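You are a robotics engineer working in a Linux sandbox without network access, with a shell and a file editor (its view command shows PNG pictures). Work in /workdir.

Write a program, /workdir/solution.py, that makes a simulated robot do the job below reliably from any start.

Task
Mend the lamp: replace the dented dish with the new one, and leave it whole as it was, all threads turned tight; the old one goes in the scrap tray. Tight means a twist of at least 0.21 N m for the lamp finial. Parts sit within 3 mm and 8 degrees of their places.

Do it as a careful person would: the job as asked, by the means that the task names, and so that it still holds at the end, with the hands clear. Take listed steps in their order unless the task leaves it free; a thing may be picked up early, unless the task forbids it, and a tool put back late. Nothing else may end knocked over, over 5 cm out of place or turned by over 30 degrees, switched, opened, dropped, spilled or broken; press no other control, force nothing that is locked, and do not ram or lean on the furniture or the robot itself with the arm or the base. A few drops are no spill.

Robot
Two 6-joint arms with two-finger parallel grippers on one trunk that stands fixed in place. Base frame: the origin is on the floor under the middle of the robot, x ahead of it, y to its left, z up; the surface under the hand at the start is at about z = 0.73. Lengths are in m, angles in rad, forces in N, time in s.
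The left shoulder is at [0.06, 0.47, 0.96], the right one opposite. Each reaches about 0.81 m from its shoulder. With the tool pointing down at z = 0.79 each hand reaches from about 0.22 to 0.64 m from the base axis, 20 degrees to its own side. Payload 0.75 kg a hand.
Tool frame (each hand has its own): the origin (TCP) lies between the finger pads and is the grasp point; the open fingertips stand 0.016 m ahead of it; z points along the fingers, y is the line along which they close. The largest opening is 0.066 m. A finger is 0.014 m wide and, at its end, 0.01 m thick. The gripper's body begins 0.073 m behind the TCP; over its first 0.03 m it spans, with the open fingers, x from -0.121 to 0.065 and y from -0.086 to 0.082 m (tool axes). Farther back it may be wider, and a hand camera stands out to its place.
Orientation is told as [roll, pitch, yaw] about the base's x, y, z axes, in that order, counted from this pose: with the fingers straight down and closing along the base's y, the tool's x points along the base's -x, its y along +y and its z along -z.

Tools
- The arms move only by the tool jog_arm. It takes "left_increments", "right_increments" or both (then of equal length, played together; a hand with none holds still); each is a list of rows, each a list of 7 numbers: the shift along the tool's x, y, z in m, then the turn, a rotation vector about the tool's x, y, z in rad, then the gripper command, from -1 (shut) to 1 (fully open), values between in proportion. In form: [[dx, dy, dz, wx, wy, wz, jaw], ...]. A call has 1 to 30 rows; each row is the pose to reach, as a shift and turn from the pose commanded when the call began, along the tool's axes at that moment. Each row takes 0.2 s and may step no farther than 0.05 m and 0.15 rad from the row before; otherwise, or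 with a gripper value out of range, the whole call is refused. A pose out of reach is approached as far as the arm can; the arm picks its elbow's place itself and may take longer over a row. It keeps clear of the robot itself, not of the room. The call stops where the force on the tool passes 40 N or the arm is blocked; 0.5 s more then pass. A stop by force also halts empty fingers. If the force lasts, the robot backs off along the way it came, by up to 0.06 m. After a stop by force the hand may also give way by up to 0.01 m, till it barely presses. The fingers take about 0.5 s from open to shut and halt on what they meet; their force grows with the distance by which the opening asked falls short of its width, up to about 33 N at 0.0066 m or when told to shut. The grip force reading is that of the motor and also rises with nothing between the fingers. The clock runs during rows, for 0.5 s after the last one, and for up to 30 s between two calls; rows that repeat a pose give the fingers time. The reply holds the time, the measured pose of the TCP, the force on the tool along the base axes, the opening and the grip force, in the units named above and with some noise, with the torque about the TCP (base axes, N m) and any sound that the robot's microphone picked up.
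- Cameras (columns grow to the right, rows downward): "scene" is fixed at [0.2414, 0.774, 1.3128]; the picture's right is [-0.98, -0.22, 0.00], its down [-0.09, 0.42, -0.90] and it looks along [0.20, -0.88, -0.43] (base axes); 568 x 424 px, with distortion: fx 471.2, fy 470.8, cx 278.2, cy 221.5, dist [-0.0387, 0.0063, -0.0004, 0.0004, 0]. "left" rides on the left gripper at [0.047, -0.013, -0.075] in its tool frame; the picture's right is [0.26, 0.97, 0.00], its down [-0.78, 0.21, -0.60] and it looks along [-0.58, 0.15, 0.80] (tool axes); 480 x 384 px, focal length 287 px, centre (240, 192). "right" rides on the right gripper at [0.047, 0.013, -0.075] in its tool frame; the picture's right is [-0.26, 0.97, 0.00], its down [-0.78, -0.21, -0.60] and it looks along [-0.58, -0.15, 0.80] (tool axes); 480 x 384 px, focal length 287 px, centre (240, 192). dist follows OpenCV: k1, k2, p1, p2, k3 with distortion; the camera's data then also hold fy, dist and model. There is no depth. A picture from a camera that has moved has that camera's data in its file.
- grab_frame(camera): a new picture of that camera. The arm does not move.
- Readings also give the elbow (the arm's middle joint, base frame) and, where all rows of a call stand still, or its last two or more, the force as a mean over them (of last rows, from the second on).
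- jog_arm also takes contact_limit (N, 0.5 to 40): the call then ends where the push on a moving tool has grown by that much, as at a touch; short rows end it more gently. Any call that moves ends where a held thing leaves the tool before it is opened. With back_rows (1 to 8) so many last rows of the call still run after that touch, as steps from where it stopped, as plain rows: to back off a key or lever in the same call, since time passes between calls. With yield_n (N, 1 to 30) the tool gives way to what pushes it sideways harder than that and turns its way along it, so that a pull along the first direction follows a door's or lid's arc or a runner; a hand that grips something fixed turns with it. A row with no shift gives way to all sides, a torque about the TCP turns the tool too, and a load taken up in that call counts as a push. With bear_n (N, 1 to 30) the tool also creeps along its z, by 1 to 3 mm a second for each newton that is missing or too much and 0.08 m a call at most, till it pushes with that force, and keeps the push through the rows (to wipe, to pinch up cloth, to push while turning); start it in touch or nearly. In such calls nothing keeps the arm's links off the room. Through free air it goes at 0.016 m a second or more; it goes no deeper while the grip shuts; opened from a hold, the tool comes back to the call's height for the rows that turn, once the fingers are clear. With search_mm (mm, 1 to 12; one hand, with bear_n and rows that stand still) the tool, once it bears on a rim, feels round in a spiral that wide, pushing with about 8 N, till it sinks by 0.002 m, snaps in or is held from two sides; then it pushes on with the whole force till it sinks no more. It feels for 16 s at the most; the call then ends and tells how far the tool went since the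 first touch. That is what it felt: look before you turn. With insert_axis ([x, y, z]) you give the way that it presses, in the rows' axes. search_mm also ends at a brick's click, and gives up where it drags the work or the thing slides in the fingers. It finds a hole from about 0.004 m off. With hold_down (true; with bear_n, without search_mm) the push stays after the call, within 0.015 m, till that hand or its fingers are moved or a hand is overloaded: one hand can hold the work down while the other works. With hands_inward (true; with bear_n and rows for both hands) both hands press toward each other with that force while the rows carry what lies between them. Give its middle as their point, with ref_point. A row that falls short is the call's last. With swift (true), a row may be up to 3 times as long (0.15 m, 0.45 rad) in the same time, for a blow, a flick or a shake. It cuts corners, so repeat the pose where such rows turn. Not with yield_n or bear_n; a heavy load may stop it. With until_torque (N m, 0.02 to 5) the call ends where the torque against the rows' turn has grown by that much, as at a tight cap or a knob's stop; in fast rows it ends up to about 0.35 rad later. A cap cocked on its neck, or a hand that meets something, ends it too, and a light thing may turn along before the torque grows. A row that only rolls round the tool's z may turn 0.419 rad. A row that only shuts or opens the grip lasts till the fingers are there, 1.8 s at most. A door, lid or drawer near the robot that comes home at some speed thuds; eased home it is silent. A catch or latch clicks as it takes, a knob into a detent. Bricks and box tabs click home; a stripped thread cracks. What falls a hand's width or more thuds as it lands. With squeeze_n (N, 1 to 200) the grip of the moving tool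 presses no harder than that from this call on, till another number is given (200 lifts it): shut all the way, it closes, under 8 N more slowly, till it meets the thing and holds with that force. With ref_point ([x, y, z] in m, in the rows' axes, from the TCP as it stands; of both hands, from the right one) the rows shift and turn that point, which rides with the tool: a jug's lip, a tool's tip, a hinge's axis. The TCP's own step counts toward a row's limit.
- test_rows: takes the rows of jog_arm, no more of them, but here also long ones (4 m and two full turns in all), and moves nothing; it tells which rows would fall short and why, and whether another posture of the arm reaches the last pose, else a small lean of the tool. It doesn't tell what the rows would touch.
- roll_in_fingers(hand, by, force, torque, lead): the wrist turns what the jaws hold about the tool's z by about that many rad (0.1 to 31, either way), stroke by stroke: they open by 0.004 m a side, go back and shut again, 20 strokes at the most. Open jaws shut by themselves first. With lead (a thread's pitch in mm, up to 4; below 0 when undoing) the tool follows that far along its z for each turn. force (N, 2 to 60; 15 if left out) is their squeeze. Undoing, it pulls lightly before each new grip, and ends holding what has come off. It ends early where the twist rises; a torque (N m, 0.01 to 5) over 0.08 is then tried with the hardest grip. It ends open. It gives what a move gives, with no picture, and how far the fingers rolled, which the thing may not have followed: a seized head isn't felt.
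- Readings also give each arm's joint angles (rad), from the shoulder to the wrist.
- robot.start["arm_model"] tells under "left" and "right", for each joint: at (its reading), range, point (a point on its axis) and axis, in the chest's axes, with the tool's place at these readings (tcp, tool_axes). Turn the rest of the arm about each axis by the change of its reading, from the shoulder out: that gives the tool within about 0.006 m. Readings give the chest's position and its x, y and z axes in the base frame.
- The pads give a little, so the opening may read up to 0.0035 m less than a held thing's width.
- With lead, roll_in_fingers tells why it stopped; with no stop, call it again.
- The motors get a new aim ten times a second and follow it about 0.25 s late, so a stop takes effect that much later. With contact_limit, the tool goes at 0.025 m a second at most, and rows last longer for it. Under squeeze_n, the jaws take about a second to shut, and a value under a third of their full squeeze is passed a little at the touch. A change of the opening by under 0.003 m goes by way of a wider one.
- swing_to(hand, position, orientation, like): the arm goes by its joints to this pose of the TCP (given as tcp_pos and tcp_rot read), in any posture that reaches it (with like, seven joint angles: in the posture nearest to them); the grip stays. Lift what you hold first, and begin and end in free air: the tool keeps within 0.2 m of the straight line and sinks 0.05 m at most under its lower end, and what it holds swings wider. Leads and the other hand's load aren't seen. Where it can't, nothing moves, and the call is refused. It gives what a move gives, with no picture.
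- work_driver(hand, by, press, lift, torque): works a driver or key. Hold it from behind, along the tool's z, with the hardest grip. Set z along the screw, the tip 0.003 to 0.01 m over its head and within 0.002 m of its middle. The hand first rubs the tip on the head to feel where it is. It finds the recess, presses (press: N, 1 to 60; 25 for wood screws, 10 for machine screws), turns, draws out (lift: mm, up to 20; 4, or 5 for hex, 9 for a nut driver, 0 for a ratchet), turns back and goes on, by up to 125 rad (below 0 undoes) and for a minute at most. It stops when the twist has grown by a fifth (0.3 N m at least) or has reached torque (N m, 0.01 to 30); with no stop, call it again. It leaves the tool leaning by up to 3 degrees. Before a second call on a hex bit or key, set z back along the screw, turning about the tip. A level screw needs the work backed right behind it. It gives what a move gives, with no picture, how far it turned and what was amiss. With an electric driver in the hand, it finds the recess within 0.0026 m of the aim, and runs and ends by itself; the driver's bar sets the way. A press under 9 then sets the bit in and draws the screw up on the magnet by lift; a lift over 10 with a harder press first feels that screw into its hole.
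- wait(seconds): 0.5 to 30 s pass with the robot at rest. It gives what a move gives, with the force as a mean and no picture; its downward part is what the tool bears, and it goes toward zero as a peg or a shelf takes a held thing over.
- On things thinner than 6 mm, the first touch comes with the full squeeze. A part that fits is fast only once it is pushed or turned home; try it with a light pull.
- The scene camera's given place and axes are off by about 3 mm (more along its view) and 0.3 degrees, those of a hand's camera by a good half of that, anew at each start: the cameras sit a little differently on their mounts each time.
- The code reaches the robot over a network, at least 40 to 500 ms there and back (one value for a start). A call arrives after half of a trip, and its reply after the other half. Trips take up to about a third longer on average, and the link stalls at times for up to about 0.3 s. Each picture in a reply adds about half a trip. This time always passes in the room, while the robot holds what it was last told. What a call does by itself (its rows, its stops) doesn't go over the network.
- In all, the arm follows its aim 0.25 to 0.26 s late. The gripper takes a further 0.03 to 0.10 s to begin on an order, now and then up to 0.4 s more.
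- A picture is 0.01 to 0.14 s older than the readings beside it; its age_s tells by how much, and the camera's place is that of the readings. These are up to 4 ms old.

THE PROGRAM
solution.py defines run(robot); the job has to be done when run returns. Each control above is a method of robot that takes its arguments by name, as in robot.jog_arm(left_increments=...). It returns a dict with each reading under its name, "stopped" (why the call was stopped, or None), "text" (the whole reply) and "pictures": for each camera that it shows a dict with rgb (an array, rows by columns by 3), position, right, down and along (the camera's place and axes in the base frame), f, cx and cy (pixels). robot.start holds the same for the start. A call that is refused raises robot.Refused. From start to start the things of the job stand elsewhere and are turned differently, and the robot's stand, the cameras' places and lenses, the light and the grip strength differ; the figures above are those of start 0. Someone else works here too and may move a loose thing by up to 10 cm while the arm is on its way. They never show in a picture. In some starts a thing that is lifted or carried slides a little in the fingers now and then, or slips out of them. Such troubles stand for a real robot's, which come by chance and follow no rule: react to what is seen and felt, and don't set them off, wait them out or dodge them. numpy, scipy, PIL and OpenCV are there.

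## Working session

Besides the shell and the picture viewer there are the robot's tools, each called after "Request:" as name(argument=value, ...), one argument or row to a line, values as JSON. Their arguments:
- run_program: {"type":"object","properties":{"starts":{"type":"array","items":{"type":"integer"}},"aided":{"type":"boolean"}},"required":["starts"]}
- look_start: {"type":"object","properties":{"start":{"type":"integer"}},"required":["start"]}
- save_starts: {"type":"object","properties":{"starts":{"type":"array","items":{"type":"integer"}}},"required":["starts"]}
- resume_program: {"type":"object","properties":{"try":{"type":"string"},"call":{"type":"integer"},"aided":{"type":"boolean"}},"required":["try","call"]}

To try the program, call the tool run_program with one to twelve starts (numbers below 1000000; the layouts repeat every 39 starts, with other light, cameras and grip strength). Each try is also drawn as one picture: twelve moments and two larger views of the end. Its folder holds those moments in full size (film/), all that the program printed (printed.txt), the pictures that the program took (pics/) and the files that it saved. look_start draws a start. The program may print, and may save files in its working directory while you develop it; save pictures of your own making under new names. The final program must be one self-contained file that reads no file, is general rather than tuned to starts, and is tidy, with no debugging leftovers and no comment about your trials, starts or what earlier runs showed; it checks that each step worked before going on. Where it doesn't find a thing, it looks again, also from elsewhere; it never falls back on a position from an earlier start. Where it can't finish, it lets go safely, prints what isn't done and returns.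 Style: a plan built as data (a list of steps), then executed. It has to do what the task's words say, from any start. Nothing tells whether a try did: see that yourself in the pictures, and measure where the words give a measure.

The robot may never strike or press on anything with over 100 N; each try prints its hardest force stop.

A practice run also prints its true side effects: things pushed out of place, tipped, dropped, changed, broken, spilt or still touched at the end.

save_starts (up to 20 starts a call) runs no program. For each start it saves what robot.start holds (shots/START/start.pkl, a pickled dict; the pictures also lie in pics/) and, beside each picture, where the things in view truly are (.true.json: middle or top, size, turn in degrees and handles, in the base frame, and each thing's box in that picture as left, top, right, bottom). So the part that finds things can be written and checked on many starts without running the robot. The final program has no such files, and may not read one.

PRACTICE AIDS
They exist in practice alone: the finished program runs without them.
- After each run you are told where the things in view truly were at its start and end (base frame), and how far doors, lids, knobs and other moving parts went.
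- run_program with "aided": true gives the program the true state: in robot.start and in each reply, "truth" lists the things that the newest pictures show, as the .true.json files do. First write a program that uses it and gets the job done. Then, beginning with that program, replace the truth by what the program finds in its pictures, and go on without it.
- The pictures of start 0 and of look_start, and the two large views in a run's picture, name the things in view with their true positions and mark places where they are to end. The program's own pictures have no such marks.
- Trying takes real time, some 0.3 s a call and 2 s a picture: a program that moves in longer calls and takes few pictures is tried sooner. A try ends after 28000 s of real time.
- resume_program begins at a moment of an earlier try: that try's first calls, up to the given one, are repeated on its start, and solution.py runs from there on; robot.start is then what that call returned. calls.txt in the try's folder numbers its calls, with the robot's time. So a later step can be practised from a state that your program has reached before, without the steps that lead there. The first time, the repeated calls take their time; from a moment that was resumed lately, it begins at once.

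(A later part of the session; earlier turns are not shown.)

```bash
cd /workdir; cat dev/src/e_job.py
```

```text
# ---------------------------------------------------------------- what is where

CELL = 0.005
GRID = np.stack(np.meshgrid(np.arange(0.1, 0.85, CELL), np.arange(-0.7, 0.6, CELL), [0.0], indexing='ij'), -1)[:, :, 0]
# Hand poses for an overview (x, y to the arm's own side, z, outward lean), and for waiting.
OVERVIEWS = [(0.25, 0.17, 1.17, -0.12), (0.35, 0.17, 1.17, 0.12), (0.3, 0.34, 1.15, 0.0), (0.43, 0.14, 1.1, 0.2)]
REST = (0.27, 0.42, 1.12, 0.0)
# Radius and height of the patch that a standing thing makes on the red board.
PATCH = {'lamp': (0.057, 0.005), 'tray': (0.08, 0.02), 'new dish': (0.052, 0.022), 'dented dish': (0.052, 0.022),
         'short stem': (0.018, 0.02), 'collar': (0.021, 0.015), 'finial': (0.017, 0.02)}
# What a fit needs in a search of the whole board: score, on_red and merit.
CONVINCING = {'lamp': (0.45, 0.0, 30), 'tray': (0.62, 0.45, 25), 'new dish': (0.45, 0.2, 25), 'dented dish': (0.4, 0.0, 25),
              'short stem': (0.5, -1, 15), 'collar': (0.5, -1, 15), 'finial': (0.5, -1, 15)}
SURE, FAIR = 0.45, 0.36     # the score of a fit near a known place that ends the search, and the least that will do
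# Scopes of such a fit: how far the thing may have shifted, how far the hand's aim may be off, and whether it may have turned.
SAME, NEAR, WIDE = (0.003, 0.012, False), (0.012, 0.035, False), (0.02, 0.035, True)
HEADINGS = np.arange(30) * TURN / 30
THREAD = 6 * TURN     # of the finial, from tight to free


def hand_pose(p, heading, lean):
    """Fingers down, leaning toward the heading, and closing across it."""
    return Pose(p, euler('ZY', [heading, np.pi - lean]))


def cheapest(choices, costs, what):
    if not np.isfinite(np.min(costs, initial=np.inf)):
        raise Trouble(f'there is no way to {what}')
    return choices[int(np.argmin(costs))]


def disc(radius):
    size = 2 * round(radius / CELL) + 1
    return cv2.getStructuringElement(cv2.MORPH_ELLIPSE, (size, size)).astype(np.float32)


def ring_sum(image, inner, outer):
    return cv2.filter2D(image, -1, disc(outer)) - (inner > 0) * cv2.filter2D(image, -1, disc(inner))


class Bench:
    """The two arms, and what their cameras have shown."""

    def __init__(self, robot):
        self.left, self.right = self.arms = Arm(robot, 'left'), Arm(robot, 'right')
        self.stack = ['foot', 'long stem', 'dented dish', 'short stem', 'collar', 'finial']
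        self.at = {}                                  # the lamp, the tray and the loose parts
        self.board = np.zeros(GRID.shape[:2], np.uint8)
        self.taken = np.zeros_like(self.board)        # where something unknown lies on the board
        self.astray = set()                           # parts that have had a fall, and may lie any way
        self.yaws = {}                                # how each part was turned on the lamp
        self.undone = 0.0                             # how far the finial is unscrewed

    def other(self, arm):
        return self.right if arm is self.left else self.left

    def model(self, name):
        if name != 'lamp':
            return model_of(name)
        return [(shape, self.level(part)) for part in self.stack for shape in SHAPES[part]]

    def level(self, part):
        return PARTS[part].seat + (part == 'finial') * np.clip(self.undone, 0, THREAD) / TURN * PITCH

    def seat(self, part):
        return self.at['lamp'] + self.level(part) * UP

    def home(self, part):
        """The thing that a part belongs to just now, and the part's own pose."""
        return ('lamp', self.seat(part)) if part in self.stack else (part, self.at[part])

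    def solids(self, ignore=None):
        """Rows of point and radius on all that stands on the board, the card behind it and the robot's deck."""
        across = np.arange(-0.6, 0.6, 0.04)
        clouds = [[[0.165, y, z] for y in across for z in (0.77, 0.82)]]
        clouds += [pose(cloud_of(self.model(name))) for name, pose in self.at.items() if name != ignore]
        if self.board.any():
            far_edge = GRID[self.board > 0][:, 0].max()
            clouds.append([[far_edge + 0.01 + 0.5 * z, y, BOARD + z] for y in across for z in np.arange(0, 0.3, 0.04)])
        return np.pad(np.vstack(clouds), ((0, 0), (0, 1)))

    def travel(self, arm, goal):
        other = np.pad(self.other(arm).body(), ((0, 0), (0, 1)), constant_values=0.045)
        arm.travel(goal, np.r_[self.solids(), other])

    def fit(self, picture, name, guess, shift, aim, any_way=False):
        """Fits a thing near the guess; with any_way, however it may be turned."""
        if any_way and name in self.astray:
            place = np.r_[middle(name, guess)[:2], lowest(name, guess)]
            stands = self.fit_standing(picture, name, upright(place), shift, aim, True)
            lies = self.fit_fallen(picture, name, fallen_poses(name, place), shift, aim)
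            return lies if fallen(lies.pose) and lies.merit > 1.05 * stands.merit else stands
        if fallen(guess):
            return self.fit_fallen(picture, name, [guess], shift, aim)
        return self.fit_standing(picture, name, guess, shift, aim, any_way)

    def fit_fallen(self, picture, part, guesses, shift, aim):
        half = Pose(PARTS[part].height / 2 * UP)
        priors = [guess @ half for guess in guesses]
        spread = uncertainty(priors[0], picture.tool.p, shift, 0.12, 0.15, aim)
        fit = picture.search([(shape, -half.p[2]) for shape in SHAPES[part]], priors, spread, keep=8)
        return fit._replace(pose=fit.pose @ half.inv)

    def fit_standing(self, picture, name, guess, shift, aim, any_yaw):
        model = self.model(name)
        kinds = [type(shape) for shape, _ in model]
        period = SPOUTS if Bowl in kinds else TURN / 4 if Tray in kinds else 0.0
        yaws = np.arange(6) * period / 6 if any_yaw and period else [0.0]
        spread = uncertainty(guess, picture.tool.p, shift, spin=0.08 if period else 0.002, aim=aim)
        priors = [upright(guess.p, guess.yaw + yaw) for yaw in yaws]
        fits = [picture.search(model, priors, spread, 4000 if len(priors) == 1 else 1500)]
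        if fits[0].score > 0.3 and any(shape in SHAPES['dented dish'][1:] for shape, _ in model):
            for k in range(1, 5):
                pose = fits[0].pose @ upright([0, 0, 0], k * SPOUTS)
                fits.append(picture.refine(model, pose, upright(guess.p, pose.yaw), spread, ((4, 3, 2), (2, 2))))
        return best_of(fits)

    def level_hand(self, arm, picture, fit):
        """A thing stands upright, so what lean it seems to have is the hand's. Returns its true pose."""
        level = turn_onto(fit.pose.z, UP)
        arm.true_turn = level @ arm.true_turn
        picture.tool, picture.camera = (pose.turned(level, picture.tool.p) for pose in (picture.tool, picture.camera))
        return fit.pose.turned(level, picture.tool.p)

    def accept(self, arm, picture, name, fit):
        self.at[name] = fit.pose if fallen(fit.pose) else self.level_hand(arm, picture, fit)
        arm.turns[name] = arm.true_turn

    def look(self, arm, name, picture=None, scopes=(NEAR, WIDE)):
        """Looks for a thing at its known place, in ever wider scopes, and notes exactly where it is."""
        picture, fits = picture or arm.picture(), []
        for shift, aim, any_way in scopes:
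            fits.append(self.fit(picture, name, self.at[name], [shift, shift, min(shift, 0.006)], aim, any_way))
            if fits[-1].score > SURE and fits[-1].count >= 40:
                break
        else:
            fits = [fit for fit in fits if fit.score > FAIR and fit.merit > 40]
        if fits:
            self.accept(arm, picture, name, best_of(fits))
        return bool(fits)

    def look_again(self, arm, name, picture=None):
        return self.look(arm, name, picture, (SAME, NEAR, WIDE))

    def top_view(self, picture, height):
        """The picture laid on a level plane: where it shows red, and where it shows anything."""
        uv = picture.project(GRID + height * UP)
        return sample(picture.red, uv), picture.shows(uv).astype(np.float32)

    def board_view(self, picture):
        """Where the picture shows the bare board, and where it shows something that is not a known thing."""
        for name, pose in self.at.items():
            picture.cover_thing(self.model(name), pose)
        red, seen = self.top_view(picture, BOARD)
        return [cv2.morphologyEx(np.uint8(kind * seen), cv2.MORPH_OPEN, np.uint8(disc(size)))
                for kind, size in ((red > 0.6, 0.01), (red < 0.25, 0.005))]

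    def patches(self, picture, name):
        """How much each cell looks like the place of a large thing: not red, but with red all round."""
        radius, height = PATCH[name]
        red, seen = self.top_view(picture, BOARD + height)

        def share(image, inner, outer):
            return ring_sum(image * seen, inner, outer) / (ring_sum(seen, inner, outer) + 0.1 * disc(outer).sum())

        likely = share(1 - red, 0, 0.85 * radius) * share(red, 1.15 * radius, 1.15 * radius + 0.02)
        for other, pose in self.at.items():
            if other not in (name, 'tray') and name != 'tray':
                likely[norm((GRID - pose.p)[..., :2]) < PATCH[other][0]] = 0
        return likely

    def specks(self, picture, part):
        """How much each cell looks like the place of a small part: unlike all round it, and no darker.
        Other things are left out, unless the part would show in them."""
        for name, pose in self.at.items():
            if name not in (part, 'tray') and not (part == 'collar' and 'dish' in name):
                picture.cover_thing(self.model(name), pose)
        uv = picture.project(GRID + (BOARD + PATCH[part][1]) * UP)
        colour, seen = sample(picture.colour, uv), picture.shows(uv).astype(np.float32)

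        def mean(image, inner, outer):
            return ring_sum(image * seen[..., None], inner, outer) / (ring_sum(seen, inner, outer) + 0.001)[..., None]

        inside, around = mean(colour, 0, 0.01), mean(colour, 0.025, 0.04)
        mottle = np.sqrt(np.maximum(mean(colour ** 2, 0.025, 0.04) - around ** 2, 0).sum(2))
        likely = 0.2 * norm(inside - around) / (mottle + 0.4) * (inside[..., 1] > around[..., 1] - 0.2)
        likely *= ring_sum(seen, 0, 0.01) / disc(0.01).sum() * (ring_sum(seen, 0.025, 0.04) > 0.2 * disc(0.04).sum())
        return likely * cv2.dilate(self.board, np.uint8(disc(0.06)))

    def spot(self, picture, name):
        """Searches a whole picture for a thing on the board. Returns its fit, or None."""
        radius = PATCH[name][0]
        likely = self.patches(picture, name) if radius > 0.03 else self.specks(picture, name)
        fits = []
        for _ in range(3):
            place = GRID.reshape(-1, 3)[likely.argmax()]
            if likely.max() < 0.2:
                break
            likely[norm(GRID - place) < max(radius, 0.035)] = 0
            fit = self.fit(picture, name, upright(place + BOARD * UP), [0.008, 0.008, 0.006], 0.035, any_way=True)
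            if all(np.greater((fit.score, fit.on_red, fit.merit), CONVINCING[name])):
                fits.append(fit)
        return best_of(fits) if fits else None

    def overlook(self, arm, name):
        """A pose from which the hand's camera has the whole of a low thing in view."""
        place = self.at[name].p if name == 'tray' else middle(name, self.at[name])
        aim = arm.mount((0.18 + 1.1 * PATCH[name][0]) * unit(np.array([0, -0.28, 1])))
        hands = [hand_pose([0, 0, 0], heading, lean) for lean in (0.0, 0.2, 0.4) for heading in HEADINGS]
        poses = [hand + (place - hand(aim)) for hand in hands]
        costs = arm.strain(poses, self.solids()) + 3 * (1 + np.array([hand.z[2] for hand in hands]))
        others = self.solids(name)[:, :3]
        for k in np.flatnonzero(np.isfinite(costs)):
            sight_line = np.linspace(place, poses[k](arm.mount.p), 10)[2:]
            costs[k] += 100 * max(0.04 - norm(sight_line[:, None] - others).min(), 0)
        return cheapest(poses, costs, f'look at the {name}')

    def go_to(self, arm, view):
        x, y, z, lean = view
        goal = arm.within_reach(hand_pose([x, np.sign(arm.shoulder[1]) * y, z], 0.0, lean))
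        if norm(goal.p - arm.tool.p) > 0.02:
            self.travel(arm, goal)

    def call(self, arm):
        """Makes room for this arm."""
        self.go_to(self.other(arm), REST)
        return arm

    def nearest(self, place):
        """The arm nearer to a place; the right one in doubt, as it has more room for parts."""
        left, right = (norm(place - arm.shoulder) for arm in self.arms)
        return self.left if left < right - 0.025 else self.right

    def sight(self, arm, name):
        """Searches a new picture for a thing, and notes where it is."""
        picture = arm.picture()
        fit = self.spot(picture, name)
        if fit:
            self.accept(arm, picture, name, fit)
        return bool(fit)

    def inspect(self, arm, part):
        """Takes a close look at a part that may lie any way. If it is not there, its place is unknown."""
        try:
            self.travel(self.call(arm), self.overlook(arm, part))
            if self.look(arm, part, scopes=[WIDE]):
                return True
        except Trouble as trouble:
            print(f'Could not inspect the {part}: {trouble}')
        del self.at[part]
        return False

    def find(self, arm, name):
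        """Searches for a thing that is not where it was, from one viewpoint after another."""
        for seeker, view in [(arm, None), *product((arm, self.other(arm)), OVERVIEWS)]:
            if view:
                self.go_to(self.call(seeker), view)
            if self.sight(seeker, name):
                if name not in self.astray or self.inspect(self.nearest(self.at[name].p), name):
                    self.call(arm)
                    return
        raise Trouble(f'the {name} is nowhere to be seen')

    def calibrate(self, arm, picture):
        """Finds the camera's true place on the hand from the fingers in its picture."""
        fit = picture.search([(Fingers(), 0.0)], [picture.tool], np.eye(6) * 0.002 ** 2)
        if fit.score > SURE:
            arm.mount = fit.pose.inv @ picture.camera
            picture.camera = picture.tool @ arm.mount

    def survey(self):
        """Finds the lamp, the new dish, the tray and the free parts of the board."""
        merits = {'lamp': 0, 'tray': 0, 'new dish': 0}
        for arm in self.arms:
            arm.move(arm.tool + max(1.1 - arm.tool.p[2], 0.005) * UP)
        for arm in sorted(self.arms, key=lambda arm: abs(arm.tool.p[1])):
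            if abs(arm.tool.p[1]) < 0.17:
                self.go_to(arm, OVERVIEWS[0])
        pictures = []
        for view in OVERVIEWS:
            if len(pictures) >= 4 and all(merits.values()):
                break
            for arm in self.arms:
                self.go_to(arm, view)
                picture = arm.picture(covered=False)
                pictures.append(picture)
                self.calibrate(arm, picture)
                picture.cover_fingers(OPEN)
                for name in merits:
                    fit = self.spot(picture, name)
                    if fit and fit.merit > merits[name]:
                        merits[name] = fit.merit
                        self.accept(arm, picture, name, fit)
                    elif fit:
                        self.level_hand(arm, picture, fit)
        if not all(merits.values()):
            raise Trouble('not found: ' + ', '.join(name for name in merits if not merits[name]))
        bare, other = np.max([self.board_view(picture) for picture in pictures], axis=0)
        _, patches, sizes, _ = cv2.connectedComponentsWithStats(bare)
        bare *= sizes[patches, cv2.CC_STAT_AREA] * CELL ** 2 > 0.01
        cv2.fillConvexPoly(self.board, cv2.convexHull(cv2.findNonZero(bare)), 1)
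        self.taken = other * (1 - bare)
```

```bash
cd /workdir; cat dev/src/f_handle.py
```

```text
# ---------------------------------------------------------------- taking and placing a part

LEANS = np.arange(0, 0.95, 0.1)
LOW_LEANS = (-0.52, 0.85)           # how far the hand can lean back and forward just over the board
RIGHTS_ITSELF = 0.55                # a part let go with up to this tilt rocks upright
LIGHT, CARRY, FIRM = 10, 20, 60     # squeeze, N


def grip_of(part, base):
    by_hub = 'dish' in part and base.z[2] > 0
    return PARTS[part].fallen_grip if fallen(base) and not by_hub else PARTS[part].grip


def grip_pose(part, base, heading, lean):
    """The hand's pose when it holds a part that is at base, with the fingertips clear of what it lies on."""
    level, ahead, _, _ = grip_of(part, base)
    pose = hand_pose(base((level + 0.005 * np.sin(lean) * (not fallen(base))) * UP), heading, lean)
    if fallen(base):
        room = pose.p[2] - lowest(part, base) - 0.0015 - 0.007 * abs(np.sin(lean))
        ahead = max(ahead, 0.016 - room / np.cos(lean))
    return pose + -ahead * pose.z


def beyond_leans(lean):
    return lean - np.clip(lean, *LOW_LEANS)


class Handler(Bench):
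    """An end of a part's way is given as (thing that it lies on or in, the part's pose there)."""

    def headroom(self, part, thing):
        """How far a part has to rise to be clear of its place."""
        return ROD_TIP + 0.008 - self.level(part) if thing == 'lamp' else 0.03

    def stand_off(self, arm, part, thing, grip):
        """The pose behind a grip from which the hand looks, and to which it draws back."""
        height = PARTS[part].height
        top = max(height, ROD_TIP - self.level(part)) if thing == 'lamp' else height + 0.04 * (thing == 'tray')
        return arm.within_reach(grip + (PARTS[part].grip.level + PARTS[part].grip.ahead - top - 0.045) * grip.z)

    def grip_costs(self, arm, part, end, lean, headings=HEADINGS):
        thing, base = end
        solids, grips = self.solids(thing), [grip_pose(part, base, heading, lean) for heading in headings]
        costs = sum(arm.strain([grip + rise * UP for grip in grips], solids, 0.015, grip_of(part, base).opening)
                    for rise in (0, self.headroom(part, thing)))
        for k in np.flatnonzero(np.isfinite(costs)):
            costs[k] += 0.3 * arm.strain([self.stand_off(arm, part, thing, grips[k])], solids)[0]
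        return costs

    def way_costs(self, arm, part, ends, leans):
        """A part keeps its lean in the fingers, so the arm and lean have to suit all ends of its way."""
        return [2 * lean + sum(self.grip_costs(arm, part, end, lean).min() for end in ends) for lean in leans]

    def best_way(self, part, ends, arms, leans=LEANS):
        costs = np.ravel([self.way_costs(arm, part, ends, leans) for arm in arms])
        return cheapest([(arm, lean) for arm in arms for lean in leans], costs, f'carry the {part}')

    def carrier(self, part, end, arms, leans):
        """The arm that takes the part to this end. If none can, the part is first put within reach."""
        try:
            arm = self.best_way(part, [self.home(part), end], arms, leans)[0]
        except Trouble:
            arm = self.best_way(part, [end], arms, leans)[0]
            giver = self.call(self.best_way(part, [self.home(part)], self.arms)[0])
            self.take(giver, part)
            self.park(giver, arm, lambda bases: min(self.way_costs(arm, part, [(part, bases[0]), end], leans)))
        return self.call(arm)

    def visit(self, arm, thing, viewpoint):
        """Goes to look at a thing, until it is where the viewpoint was chosen for."""
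        arm.recall(thing)
        for _ in range(5):
            before = self.at[thing].p
            self.travel(arm, viewpoint())
            if not self.look(arm, thing):
                self.find(arm, thing)
            elif norm(self.at[thing].p - before) < 0.012:
                return
        raise Trouble(f'the {thing} could not be made out')

    def centre(self, arm, part, heading, lean):
        """With the open fingers round a part, looks once more and sets them exactly."""
        thing, before = self.home(part)
        if not self.look_again(arm, thing) or norm(self.home(part)[1].p - before.p) > 0.012:
            raise Trouble(f'the {part} is not between the fingers')
        arm.settle(grip_pose(part, self.home(part)[1], heading, lean),
                   (0.0005, 0.001, 0.002) if thing == 'lamp' and part == 'finial' else (0.001, 0.001, 0.0015))

    def reach_for(self, arm, part, choose):
        """Brings the open fingers round a part; choose() gives the heading and lean for its present place."""
        thing, way = self.home(part)[0], []

        def viewpoint():
            way[:] = choose()
            return self.stand_off(arm, part, thing, grip_pose(part, self.home(part)[1], *way))

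        self.visit(arm, thing, viewpoint)
        base = self.home(part)[1]
        if grip_of(part, base).opening < OPEN:
            arm.open(grip_of(part, base).opening)
        arm.move(grip_pose(part, base, *way))
        self.centre(arm, part, *way)

    def grasp(self, arm, part, squeeze):
        arm.shut(squeeze)
        return arm.holds(grip_of(part, self.home(part)[1]))

    def lift(self, arm, part):
        """Raises the gripped part clear of its place, and makes sure that it came along."""
        thing, base = self.home(part)
        held, centred = arm.tool.inv @ base, np.array([1, 0, 1])
        arm.load, arm.load_pose = part, Pose(held.p * centred, turn_onto(held.z, unit(held.z * centred)) @ held.R)
        if thing == 'lamp':
            self.yaws.setdefault(self.stack.pop(), base.yaw)
        else:
            del self.at[part]
        arm.move(arm.tool + (self.headroom(part, thing) + 0.012) * UP, pace=0.3)
        self.check_hold(arm)

    def pick(self, arm, part, choose):
        self.reach_for(arm, part, choose)
        if not self.grasp(arm, part, CARRY):
            raise Trouble(f'the fingers did not shut on the {part}')
        self.lift(arm, part)

    def take(self, arm, part, ends=(), leans=LEANS, turn=None):
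        """Picks a part up with a lean that suits these ends too; a dish at this turn from a spout."""
        def choose():
            if fallen(self.home(part)[1]) and part != 'dented dish':
                raise Trouble(f'the {part} does not stand upright')
            lean = self.best_way(part, [self.home(part), *ends], [arm], leans)[1]
            headings = HEADINGS if turn is None else self.at[part].yaw + turn + SPOUTS * np.arange(5)
            return cheapest(headings, self.grip_costs(arm, part, self.home(part), lean, headings), f'take the {part}'), lean

        self.pick(arm, part, choose)

    def check_hold(self, arm):
        """Finds how the part sits in the fingers. Returns the picture, with the hand and the part covered."""
        part = arm.load
        if arm.read('width') < 0.01:
            raise Dropped(f'the {part} slipped out of the fingers')
        picture = arm.picture(covered=False)
        if 'dish' in part:
            picture.cover_fingers(arm.read('width'))
        axes = np.kron(np.eye(2), arm.tool.R)
        same, slid = (picture.search(model_of(part), [arm.tool @ arm.load_pose], axes @ np.diag(spread) ** 2 @ axes.T)
                      for spread in ([0.0015, 0.0007, 0.0015, 0.015, 0.02, 0.02], [0.005, 0.0007, 0.005, 0.015, 0.18, 0.06]))
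        fit = slid if slid.score > same.score + 0.06 else same
        if fit.score < 0.3:
            raise Trouble(f'the {part} cannot be made out in the fingers')
        arm.load_pose = arm.tool.inv @ fit.pose
        arm.cover_hand(picture)
        return picture

    def holding(self, arm, base):
        """The hand's pose that has the held part at base."""
        return base @ arm.load_pose.inv

    def bases_at(self, arm, place):
        """The poses, one for each yaw, in which the held part can be let go at a place: as near to upright as
        the hand can lean, or else lying."""
        axis = arm.load_pose.z
        lean = np.arctan2(-axis[0], -axis[2])
        tilt = beyond_leans(lean)
        if abs(tilt) > RIGHTS_ITSELF:
            tilt = np.sign(lean) * PARTS[arm.load].tilts[0]
            tilt += beyond_leans(lean - tilt)
        base = resting(arm.load, rot(tilt * arm.load_pose.R[1]))
        return [upright(place, yaw) @ base for yaw in HEADINGS[::2]]

    def put_costs(self, arm, bases, ignore=None):
        solids = self.solids(ignore)
        return sum(arm.strain([self.holding(arm, base + rise * UP) for base in bases], solids) for rise in (0, 0.08))

    def height_over(self, arm, base):
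        return lowest(arm.load, arm.tool @ arm.load_pose) - lowest(arm.load, base)

    def let_go(self, arm, thing):
        """Opens the fingers and draws them back from the part."""
        part, arm.load = arm.load, None
        arm.open(PARTS[part].grip.opening)
        arm.move(self.stand_off(arm, part, thing, arm.tool))
        if PARTS[part].grip.opening < OPEN:
            arm.open()

    def lower(self, arm, base):
        """Lowers the held part until it rests, which has to be at about the height of base."""
        for _ in range(2):
            arm.press_down(3, max(self.height_over(arm, base), 0) + 0.014)
            if self.height_over(arm, base) < 0.004:
                break
        if abs(self.height_over(arm, base)) > 0.01:
            raise Trouble(f'the {arm.load} ends {self.height_over(arm, base):.3f} m above its place')

    def set_down(self, arm, base):
        """Puts the held part on what is below it, at about base."""
        part = arm.load
        arm.settle(self.holding(arm, base + 0.014 * UP), 0.003)
        self.lower(arm, base)
        self.at[part] = Pose(arm.tool(arm.load_pose.p), base.R)
        self.let_go(arm, part)
        if not (self.inspect(arm, part) if fallen(base) else self.look_again(arm, part)):
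            self.at.pop(part, None)
            raise Trouble(f'the {part} is not where it was put')

    def room(self, part):
        """For each cell of the board, how much of it would stay free round the part."""
        return cv2.distanceTransform(self.board * (1 - self.taken), cv2.DIST_L2, 5) * CELL - PATCH[part][0]

    def free_places(self, part, arms):
        """Places on the board for a part, within reach of these arms, the best first."""
        def short_of(space, least, ample):
            return np.where(space < least, np.inf, 25 * np.maximum(ample - space, 0))

        costs = short_of(self.room(part), 0.015, 0.05) + 2 * norm((GRID - self.at['lamp'].p)[..., :2])
        for name, pose in self.at.items():
            away = np.linalg.norm((GRID - pose.p)[..., :2], 6 if name == 'tray' else 2, -1) - PATCH[name][0] - PATCH[part][0]
            costs += short_of(away, 0.025, 0.06 if name == 'tray' else 0.1 if name == 'lamp' else 0.08)
        if 'dish' not in part:
            for _, hand_over in islice(self.free_places('new dish', self.arms), 1):
                costs += 30 * np.maximum(0.15 - norm((GRID - hand_over)[..., :2]), 0)
        for arm in arms:
            costs += short_of(0.68 - norm((GRID - arm.shoulder)[..., :2]), 0, 0.12)
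        for _ in range(25):
            cost, place = costs.min(), GRID.reshape(-1, 3)[costs.argmin()]
            if np.isfinite(cost):
                costs[norm(GRID - place) < 0.03] = np.inf
                yield cost, place + self.at['lamp'].p[2] * UP

    def park(self, arm, taker=None, onward=lambda bases: 0):
        """Puts the held part on a free place of the board. onward tells what the poses there cost its next taker."""
        part = arm.load
        for _ in range(5):
            choices, costs = [], []
            for cost, place in self.free_places(part, {arm, taker or arm}):
                if cost < min(costs, default=np.inf):
                    bases = self.bases_at(arm, place)
                    choices += [(place, base) for base in bases]
                    costs += list(cost + self.put_costs(arm, bases) + onward(bases))
            place, base = cheapest(choices, costs, f'put the {part} down')
            self.travel(arm, self.holding(arm, base + 0.08 * UP))
            bare, other = self.board_view(self.check_hold(arm))
            away = norm((GRID - place)[..., :2])
            self.taken = np.where(away < 0.12, np.maximum(self.taken, other) * (1 - bare), self.taken)
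            if self.room(part).flat[away.argmin()] >= 0.015:
                return self.set_down(arm, base)
        raise Trouble(f'there is no room for the {part}')

    def turnovers(self, arm, part, base, leans=np.linspace(*LOW_LEANS, 9)):
        """The headings and leans for taking a fallen part, and their costs. These count the tilt with which
        the part would be put down again: little enough to right itself, or else no more than lying."""
        headings = HEADINGS[::2] if abs(base.z[2]) > 0.97 else bearing(base.z) + np.array([0, np.pi])
        tilts = np.arctan2(norm(base.z[:2]) * np.cos(headings - bearing(base.z)), base.z[2])
        costs = []
        for lean in leans:
            left = np.abs(beyond_leans(wrap(tilts + lean)))
            price = np.where(left < RIGHTS_ITSELF, 30 * np.maximum(left - 0.35, 0), 12 + 30 * np.maximum(left - 1.75, 0))
            costs += list(price + self.grip_costs(arm, part, (part, base), lean, headings))
        return [(heading, lean) for lean in leans for heading in headings], costs

    def stand_up(self, part):
        """Takes a fallen part with the hand leaning one way, and puts it down with the hand leaning the other way.
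        A part that is upside down first comes onto its side."""
        def onward(bases):
            if bases[0].z[2] > np.cos(RIGHTS_ITSELF + 0.01):
                return 0
            return np.array([min(self.turnovers(arm, part, base, LOW_LEANS)[1]) for base in bases]) - 5

        for _ in range(4):
            if not fallen(self.at[part]):
                return
            if 'dish' in part and self.at[part].z[2] < 0:
                break
            costs = [min(self.turnovers(arm, part, self.at[part])[1]) for arm in self.arms]
            arm = self.call(cheapest(self.arms, costs, f'get at the {part}'))
            self.pick(arm, part, lambda: cheapest(*self.turnovers(arm, part, self.at[part]), f'get at the {part}'))
            self.park(arm, onward=onward)
        if fallen(self.at[part]):
            raise Trouble(f'the {part} cannot be stood up')

    def rod_view(self, arm, pose):
        """The pose, shifted level so that the camera sees the rod between the picture's edge and the fingers."""
        to_rod = self.at['lamp'].p + (ROD_TIP - 0.06) * UP - pose(arm.mount.p)
        sight, ahead = pose.R @ [-0.16, 0, 1], np.cross(pose.R[:, 1], UP)
        return arm.within_reach(pose + ahead * ((to_rod - sight * to_rod[2] / sight[2]) @ ahead))

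    def over_rod(self, arm, gap, yaw):
        return self.holding(arm, upright(self.at['lamp'].p + (ROD_TIP + gap) * UP, yaw))

    def off_tip(self, arm):
        """Where the held part's bottom is, from the rod's tip."""
        return arm.tool(arm.load_pose.p) - self.at['lamp'].p - ROD_TIP * UP

    def sight_rod(self, arm):
        """Finds the held part and the lamp in one picture. A dish hides the lamp."""
        picture = self.check_hold(arm)
        if 'dish' not in arm.load and not self.look_again(arm, 'lamp', picture):
            raise Trouble('the lamp is not under the hand')

    def onto_rod(self, arm, yaws):
        """Brings the held part over the rod's tip, with the first of these yaws that suits the arm, and gets
        the rod into its bore. The hand first stands a little aside, where its camera sees the rod."""
        part = arm.load
        arm.recall('lamp')
        costs = arm.strain([self.over_rod(arm, 0.004, yaw) for yaw in yaws], self.solids('lamp'))
        yaw = cheapest(yaws, costs + 0.2 * np.arange(len(yaws)), f'bring the {part} over the rod')
        for _ in range(3):
            above = self.over_rod(arm, 0.028, yaw)
            self.travel(arm, arm.within_reach(above) if 'dish' in part else self.rod_view(arm, above))
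            self.sight_rod(arm)
            arm.move(self.over_rod(arm, 0.014, yaw))
            arm.settle(self.over_rod(arm, 0.005, yaw), (0.001, 0.001, 0.002))
            arm.press_down(3, 0.01)
            if self.off_tip(arm)[2] > -0.005:
                arm.press_down(3, 0.008, search_mm=5)
            if self.off_tip(arm)[2] < -0.005:
                return yaw
            arm.move(arm.tool + 0.02 * UP)
        raise Trouble(f'the {part} does not go onto the rod')

    def onto_thread(self, arm, yaw):
        """Sets the held finial on the rod's tip, where it sinks in only if it is well centred.
        The hand looks while it bears on the tip, and tries again beside each miss."""
        arm.recall('lamp')
        self.travel(arm, self.rod_view(arm, self.over_rod(arm, 0.028, yaw)))
        self.sight_rod(arm)
        goal = self.over_rod(arm, 0.004, yaw)
        for _ in range(8):
            arm.move(goal + 0.008 * UP)
            arm.settle(goal, (0.0007, 0.0007, 0.002))
            arm.press_down(3, 0.022)
            self.sight_rod(arm)
            miss = self.off_tip(arm)
            if norm(miss[:2]) + max(miss[2], -0.0005) < 0.0012:
                return
            goal += miss * [-1, -1, 0] + max(miss[2] - 0.002, 0) * -UP
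            arm.move(arm.tool + 0.01 * UP)
        raise Trouble('the finial does not take on its thread')

    def check_top(self, arm, part):
        """Sets the stack by whether a new picture shows the lamp with this part on top or without it.
        Tells whether the lamp could be made out."""
        picture, before, fits = arm.picture(), self.stack, []
        below = [name for name in self.stack if name != part]
        for self.stack in (below, below + [part]):
            fits.append(self.fit(picture, 'lamp', self.at['lamp'], [0.006, 0.006, 0.004], 0.025, 'dish' in part))
        seated = bool(fits[1].merit > fits[0].merit)
        self.stack = below + [part] * seated if fits[seated].score > FAIR else before
        if fits[seated].score > SURE:
            self.accept(arm, picture, 'lamp', fits[seated])
        return fits[seated].score > FAIR

    def free_hand(self, arm):
        """Takes the hand out of where a step broke off: straight up with a part, backward without."""
        if arm.load and arm.read('width') > 0.01:
            rise = BOARD + ROD_TIP + 0.03 - lowest(arm.load, arm.tool @ arm.load_pose)
            arm.move(arm.tool + np.clip(rise, 0.01, 0.12) * UP, pace=0.3)
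            return
        arm.load = None
        arm.open(min(OPEN, arm.read('width') + 0.026))
        if arm.tool.p[2] < BOARD + 0.29:
            arm.move(arm.tool + -0.075 * arm.tool.z)
        arm.open()

    def review_top(self, part):
        """Goes to see whether this part is on top of the lamp."""
        arm = self.call(self.nearest(self.at['lamp'].p))
        arm.recall('lamp')
        for _ in range(3):
            seat = self.seat(part)
            lean = self.best_way(part, [('lamp', seat)], [arm])[1]
            heading = cheapest(HEADINGS, self.grip_costs(arm, part, ('lamp', seat), lean), 'look at the lamp')
            self.travel(arm, self.stand_off(arm, part, 'lamp', grip_pose(part, seat, heading, lean)))
            if self.check_top(arm, part):
                return
            self.find(arm, 'lamp')
        raise Trouble('the lamp cannot be made out')

    def missing(self):
        return [part for part in PARTS if part not in self.stack and part not in self.at]

    def empty_hands(self):
        for arm in self.arms:
            self.free_hand(arm)
        for arm in self.arms:
            if arm.load:
                self.park(arm)

    def recover(self):
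        """After a failed step: leaves the hands empty and clear, and every part at a known place. A part that
        went astray may have slid back onto the lamp, and its top one may have fallen off."""
        self.empty_hands()
        if not self.board.any():
            return
        top = PARTS[self.stack[-1]]
        nexts = [part for part in self.missing() if abs(PARTS[part].seat - top.seat - top.height) < MM]
        if nexts or top.grip:
            self.review_top((nexts or self.stack)[-1])
        for part in self.missing():
            self.astray.add(part)
            self.find(self.nearest(self.at['lamp'].p), part)
        for part in sorted(self.astray & set(self.at)):
            if part != 'dented dish' or self.at[part].z[2] > 0 and not self.in_tray(part):
                self.stand_up(part)

    def in_tray(self, part):
        return part in self.at and all(np.abs(self.at['tray'].inv(middle(part, self.at[part]))) < [0.025, 0.025, 0.04])
```

```bash
cd /workdir; cat dev/src/g_steps.py; cat dev/driver.py; cat dev/build.sh
```

```text
# ---------------------------------------------------------------- the steps of the job

# Twist as read, N m: where the finial meets its seat, and where it is nearly as tight as asked.
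SNUG, STIFF = 0.12, 0.19
NUDGE = 0.08          # a step in tightening


class Job(Handler):
    def __init__(self, robot):
        super().__init__(robot)
        self.spouts = 0.0       # which way the dented dish pointed
        self.lean = 0.0         # of the hand that turns the finial

    def turner(self):
        return self.call(self.nearest(self.at['lamp'].p))

    @property
    def sweep(self):
        """Half of a stroke. An upright hand rolls; a leaning one has to swing round the lamp."""
        return 0.8 if self.lean else 2.75

    def outward(self, arm):
        return arm.heading_to(self.at['lamp'].p)

    def swung(self, arm):
        """How far the hand is turned from the middle of a stroke."""
        return wrap(bearing(arm.tool.R[:, 1]) - TURN / 4 - self.outward(arm))

    def choose_lean(self, arm, least=0.0, spare=0.022):
        """The hand leans no more than it takes to have some stretch to spare all through a stroke."""
        base = self.at['lamp'] + (ROD_TIP + 0.006) * UP
        for self.lean in [lean for lean in (0.0, *np.arange(0.12, 0.8, 0.04)) if lean >= least]:
            headings = self.outward(arm) + self.sweep * np.array([-1, 0, 1])
            if all(arm.reaches(grip_pose('finial', base, heading, self.lean), spare) for heading in headings):
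                return self.lean
        raise Trouble('the finial is out of reach')

    def swing(self, arm, by, **options):
        """Turns the hand about the lamp's axis, anticlockwise from above. Returns why it stopped."""
        if not self.lean:
            return arm.roll(-by, **options)
        start, axis = arm.tool, self.at['lamp'].p
        angles = np.linspace(0, by, int(abs(by) / 0.08) + 2)[1:]
        return arm.follow([arm.solve(start.turned(rot(angle * UP), axis))[0] for angle in angles], **options)

    def stroke(self, arm, by, **options):
        """Swings with the finial in the fingers, and counts how far it went. Returns why it stopped."""
        before = self.swung(arm)
        stopped = self.swing(arm, by, **options)
        self.undone += self.swung(arm) - before
        return stopped

    def round_finial(self, arm):
        self.reach_for(arm, 'finial', lambda: (self.outward(arm), self.choose_lean(arm)))

    def regrip(self, arm, start, squeeze):
        """Swings the open fingers toward this start of a stroke and grips the finial there.
        Returns how far the foot has turned since the last look."""
        self.choose_lean(arm, self.lean, 0.012)
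        yaw, start = self.at['lamp'].yaw, np.clip(start, -self.sweep, self.sweep)
        self.swing(arm, start - self.swung(arm))
        for _ in range(3):
            self.centre(arm, 'finial', self.outward(arm) + start, self.lean)
            if self.grasp(arm, 'finial', squeeze):
                spun = wrap(self.at['lamp'].yaw - yaw, SPOUTS)
                self.undone -= spun * bool(self.undone)
                return spun
            arm.open()
        raise Trouble('the fingers get no hold on the finial')

    def unscrew(self, arm):
        """Unscrews the finial, stroke by stroke, and lifts it off with a grip too light to lift the lamp."""
        self.round_finial(arm)
        for press in (8, 12, 16) * (not self.undone):
            self.regrip(arm, -np.pi, FIRM)
            arm.press_down(press, 0.01)
            self.swing(arm, 1.2, **arm.pressing(press))
            self.undone = 1.2 * (arm.twist() > -STIFF)
            arm.open()
            if self.undone:
                break
        if not self.undone:
            raise Trouble('the finial does not come loose')
        last = THREAD - 1.2 * self.sweep      # the last stroke spans the thread's end, past which the finial is loose
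        while self.undone < last - 0.2 * self.sweep:
            self.regrip(arm, -np.pi, CARRY)
            self.stroke(arm, min(2 * self.sweep, last - self.undone), **arm.pressing(3))
            arm.open()
        self.regrip(arm, -np.pi, LIGHT)
        self.stroke(arm, 2 * self.sweep)
        self.lift(arm, 'finial')
        if not arm.holds(PARTS['finial'].grip):
            arm.load = None
            raise Trouble('the finial is still on its thread')
        arm.shut(CARRY)

    def set_aside(self, part):
        """Takes the top part off the lamp and stands it on the board."""
        if part in self.stack:
            arm = self.turner()
            self.unscrew(arm) if part == 'finial' else self.take(arm, part)
            self.park(arm)

    def scrap(self, part):
        """Takes the top part off the lamp and lays it in the tray."""
        if part in self.stack:
            self.spouts = self.at['lamp'].yaw
        arm = self.carrier(part, ('tray', self.at['tray']), self.arms, LEANS)
        self.visit(arm, 'tray', lambda: self.overlook(arm, 'tray'))
        if self.in_tray(part):
            return
        self.take(arm, part, [('tray', self.at['tray'])])
        arm.recall('tray')
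        bases = self.bases_at(arm, self.at['tray'].p + 0.004 * UP)
        base = cheapest(bases, self.put_costs(arm, bases, 'tray'), 'reach the tray')
        self.travel(arm, self.holding(arm, base + 0.08 * UP))
        self.check_hold(arm)
        self.set_down(arm, base)
        self.visit(arm, 'tray', lambda: self.overlook(arm, 'tray'))
        if not self.look(arm, part) or not self.in_tray(part):
            raise Trouble(f'the {part} does not lie in the tray')

    def fetch_dish(self, arm, part):
        """Takes the dish so that its spouts can point as the old ones did. The dish will hide the lamp,
        so the hand first looks at the rod from where it will hold the dish."""
        way = []

        def viewpoint():
            costs = [2 * lean + self.grip_costs(arm, part, ('lamp', self.seat(part)), lean, self.spouts + HEADINGS)
                     + np.tile(self.grip_costs(arm, part, self.home(part), lean, self.at[part].yaw + HEADINGS)
                               .reshape(5, -1).min(0), 5) for lean in LEANS]
            way[:] = cheapest([(self.spouts + turn, lean) for lean in LEANS for turn in HEADINGS], np.ravel(costs),
                              f'bring the {part} to the lamp')
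            return self.rod_view(arm, grip_pose(part, self.at['lamp'] + (ROD_TIP + 0.04) * UP, *way))

        self.visit(arm, 'lamp', viewpoint)
        arm.move(self.rod_view(arm, grip_pose(part, self.at['lamp'] + (ROD_TIP + 0.004) * UP, *way)))
        self.look_again(arm, 'lamp')
        self.take(arm, part, leans=way[1:], turn=way[0] - self.spouts)

    def points_right(self):
        return abs(wrap(self.at['lamp'].yaw - self.spouts, SPOUTS)) < 0.12

    def fit_on(self, part):
        """Takes a part from the board and slides it down the rod."""
        dish = 'dish' in part
        if part in self.stack and (not dish or self.points_right()):
            return
        self.set_aside(part)
        end = 'lamp', self.seat(part)
        arm = self.carrier(part, end, self.arms, LEANS[:6])
        self.fetch_dish(arm, part) if dish else self.take(arm, part, [end])
        turns = np.array(sorted(wrap(HEADINGS), key=abs))
        yaw = self.onto_rod(arm, self.spouts + turns[np.abs(wrap(turns, SPOUTS)) < 0.01] if dish else self.yaws.get(part, 0.0) + turns)
        arm.move(arm.tool + min(0.006 - self.height_over(arm, self.seat(part)), 0) * UP, pace=0.3)
        self.lower(arm, self.seat(part))
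        if dish:
            self.at['lamp'] = upright(self.at['lamp'].p, yaw)
        self.let_go(arm, 'lamp')
        self.check_top(arm, part)
        if part not in self.stack or dish and not self.points_right():
            raise Trouble(f'the {part} does not sit in its place')

    def turn_down(self, arm):
        """One stroke of screwing the finial on. Tells whether it came to its seat."""
        stopped = self.stroke(arm, -self.sweep - self.swung(arm), until_torque=SNUG, **arm.pressing(3))
        return self.undone < TURN and (stopped or arm.twist() > 1.3 * SNUG)

    def start_thread(self, arm):
        """Takes the finial from the board, and gives it its first stroke on the rod before letting go."""
        arm.recall('lamp')
        leans = [self.choose_lean(arm)]
        self.take(self.carrier('finial', ('lamp', self.seat('finial')), [arm], leans), 'finial', leans=leans)
        self.onto_thread(arm, (arm.tool @ arm.load_pose).yaw - self.swung(arm) + self.sweep)
        if abs(arm.lean - self.lean) > 0.07:
            raise Trouble('the finial has slid in the fingers')
        self.undone = THREAD
        self.turn_down(arm)
        self.sight_rod(arm)
        if norm(self.off_tip(arm)[:2]) > 0.002:
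            raise Trouble('the finial has left its thread')
        self.stack.append('finial')
        arm.load = None
        arm.open()

    def screw_on(self):
        """Sets the finial on the rod and turns it down until it is snug."""
        arm = self.turner()
        self.round_finial(arm) if 'finial' in self.stack else self.start_thread(arm)
        while self.undone > -2 * TURN:
            self.regrip(arm, np.pi, CARRY)
            snug = self.turn_down(arm)
            arm.open()
            if snug:
                self.undone = 0.0
                arm.move(self.stand_off(arm, 'finial', 'lamp', arm.tool))
                return
        raise Trouble('the finial turns without coming to its seat')

    def tighten(self):
        """Turns the finial on in small steps, pressing so that the foot stays, until it has gone so far
        against a stiff twist that the pads slip, which they do at well over the twist asked."""
        arm = self.turner()
        self.round_finial(arm)
        self.regrip(arm, 0.6, FIRM)
        gone, press = 0.0, 8
        for _ in range(10):
            arm.press_down(press, 0.01)
            stiff = []
            while len(stiff) < 15 and sum(stiff) < 6:
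                arm.nudge(-NUDGE, self.at['lamp'].p, **arm.pressing(press))
                stiff.append(arm.twist() > STIFF)
            arm.open()
            spun = abs(self.regrip(arm, 0.6, FIRM))
            gone = gone * any(stiff) + NUDGE * sum(stiff) - spun
            press = min(press + 4 * (spun > 0.15), 16)
            if gone > 0.7:
                arm.open()
                arm.move(self.stand_off(arm, 'finial', 'lamp', arm.tool))
                return
        raise Trouble('the finial does not get tight')

    def withdraw(self):
        for arm in self.arms:
            self.go_to(arm, REST)


PLAN = [
    ('find the lamp, the new dish and the tray', Job.survey),
    ('unscrew the finial', Job.set_aside, 'finial'),
    ('take off the collar', Job.set_aside, 'collar'),
    ('take off the short stem', Job.set_aside, 'short stem'),
    ('lay the dented dish in the tray', Job.scrap, 'dented dish'),
    ('put on the new dish', Job.fit_on, 'new dish'),
    ('put on the short stem', Job.fit_on, 'short stem'),
    ('put on the collar', Job.fit_on, 'collar'),
    ('screw on the finial', Job.screw_on),
    ('tighten the finial', Job.tighten),
    ('take the hands away', Job.withdraw),
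]
TRIES = 7


def attempt(robot, name, *actions):
    """Runs the actions in turn. Tells whether they all worked."""
    try:
        for action in actions:
            action()
    except (Trouble, robot.Refused) as trouble:
        print(f'Could not {name}: {trouble}')
        return False
    return True


def run(robot):
    job = Job(robot)
    for number, (name, step, *arguments) in enumerate(PLAN):
        action = partial(step, job, *arguments)
        if not any(attempt(robot, name, *[job.recover] * bool(k), action) for k in range(TRIES)):
            attempt(robot, 'let go', job.empty_hands, job.withdraw)
            print('Not done: ' + '; '.join(name for name, *_ in PLAN[number:]))
            return
    print('The lamp is mended.')
import sys,traceback; sys.path.insert(0,'/workdir/dev')
import harness as H, sol
def run(robot):
    H.install(sol); robot=H.Spy(robot); jobs=[]
    init=sol.Job.__init__
    def keep(s,r): init(s,r); jobs.append(s)
    sol.Job.__init__=keep
    att=sol.attempt
    def attempt(robot,name,*a):
        H.say('=====',name); H.finish(jobs[0]); H.save_state(jobs[0]); return att(robot,name,*a)
    sol.attempt=attempt
    sol.print=lambda *a:(H.say('PRINT',*a),print(H.S['n'],*a))
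    try: sol.run(robot)
    except Exception: traceback.print_exc(file=sys.stdout)
    H.finish(jobs[0])
#!/bin/bash
cd /workdir/dev; cat src/*.py > sol.py
```

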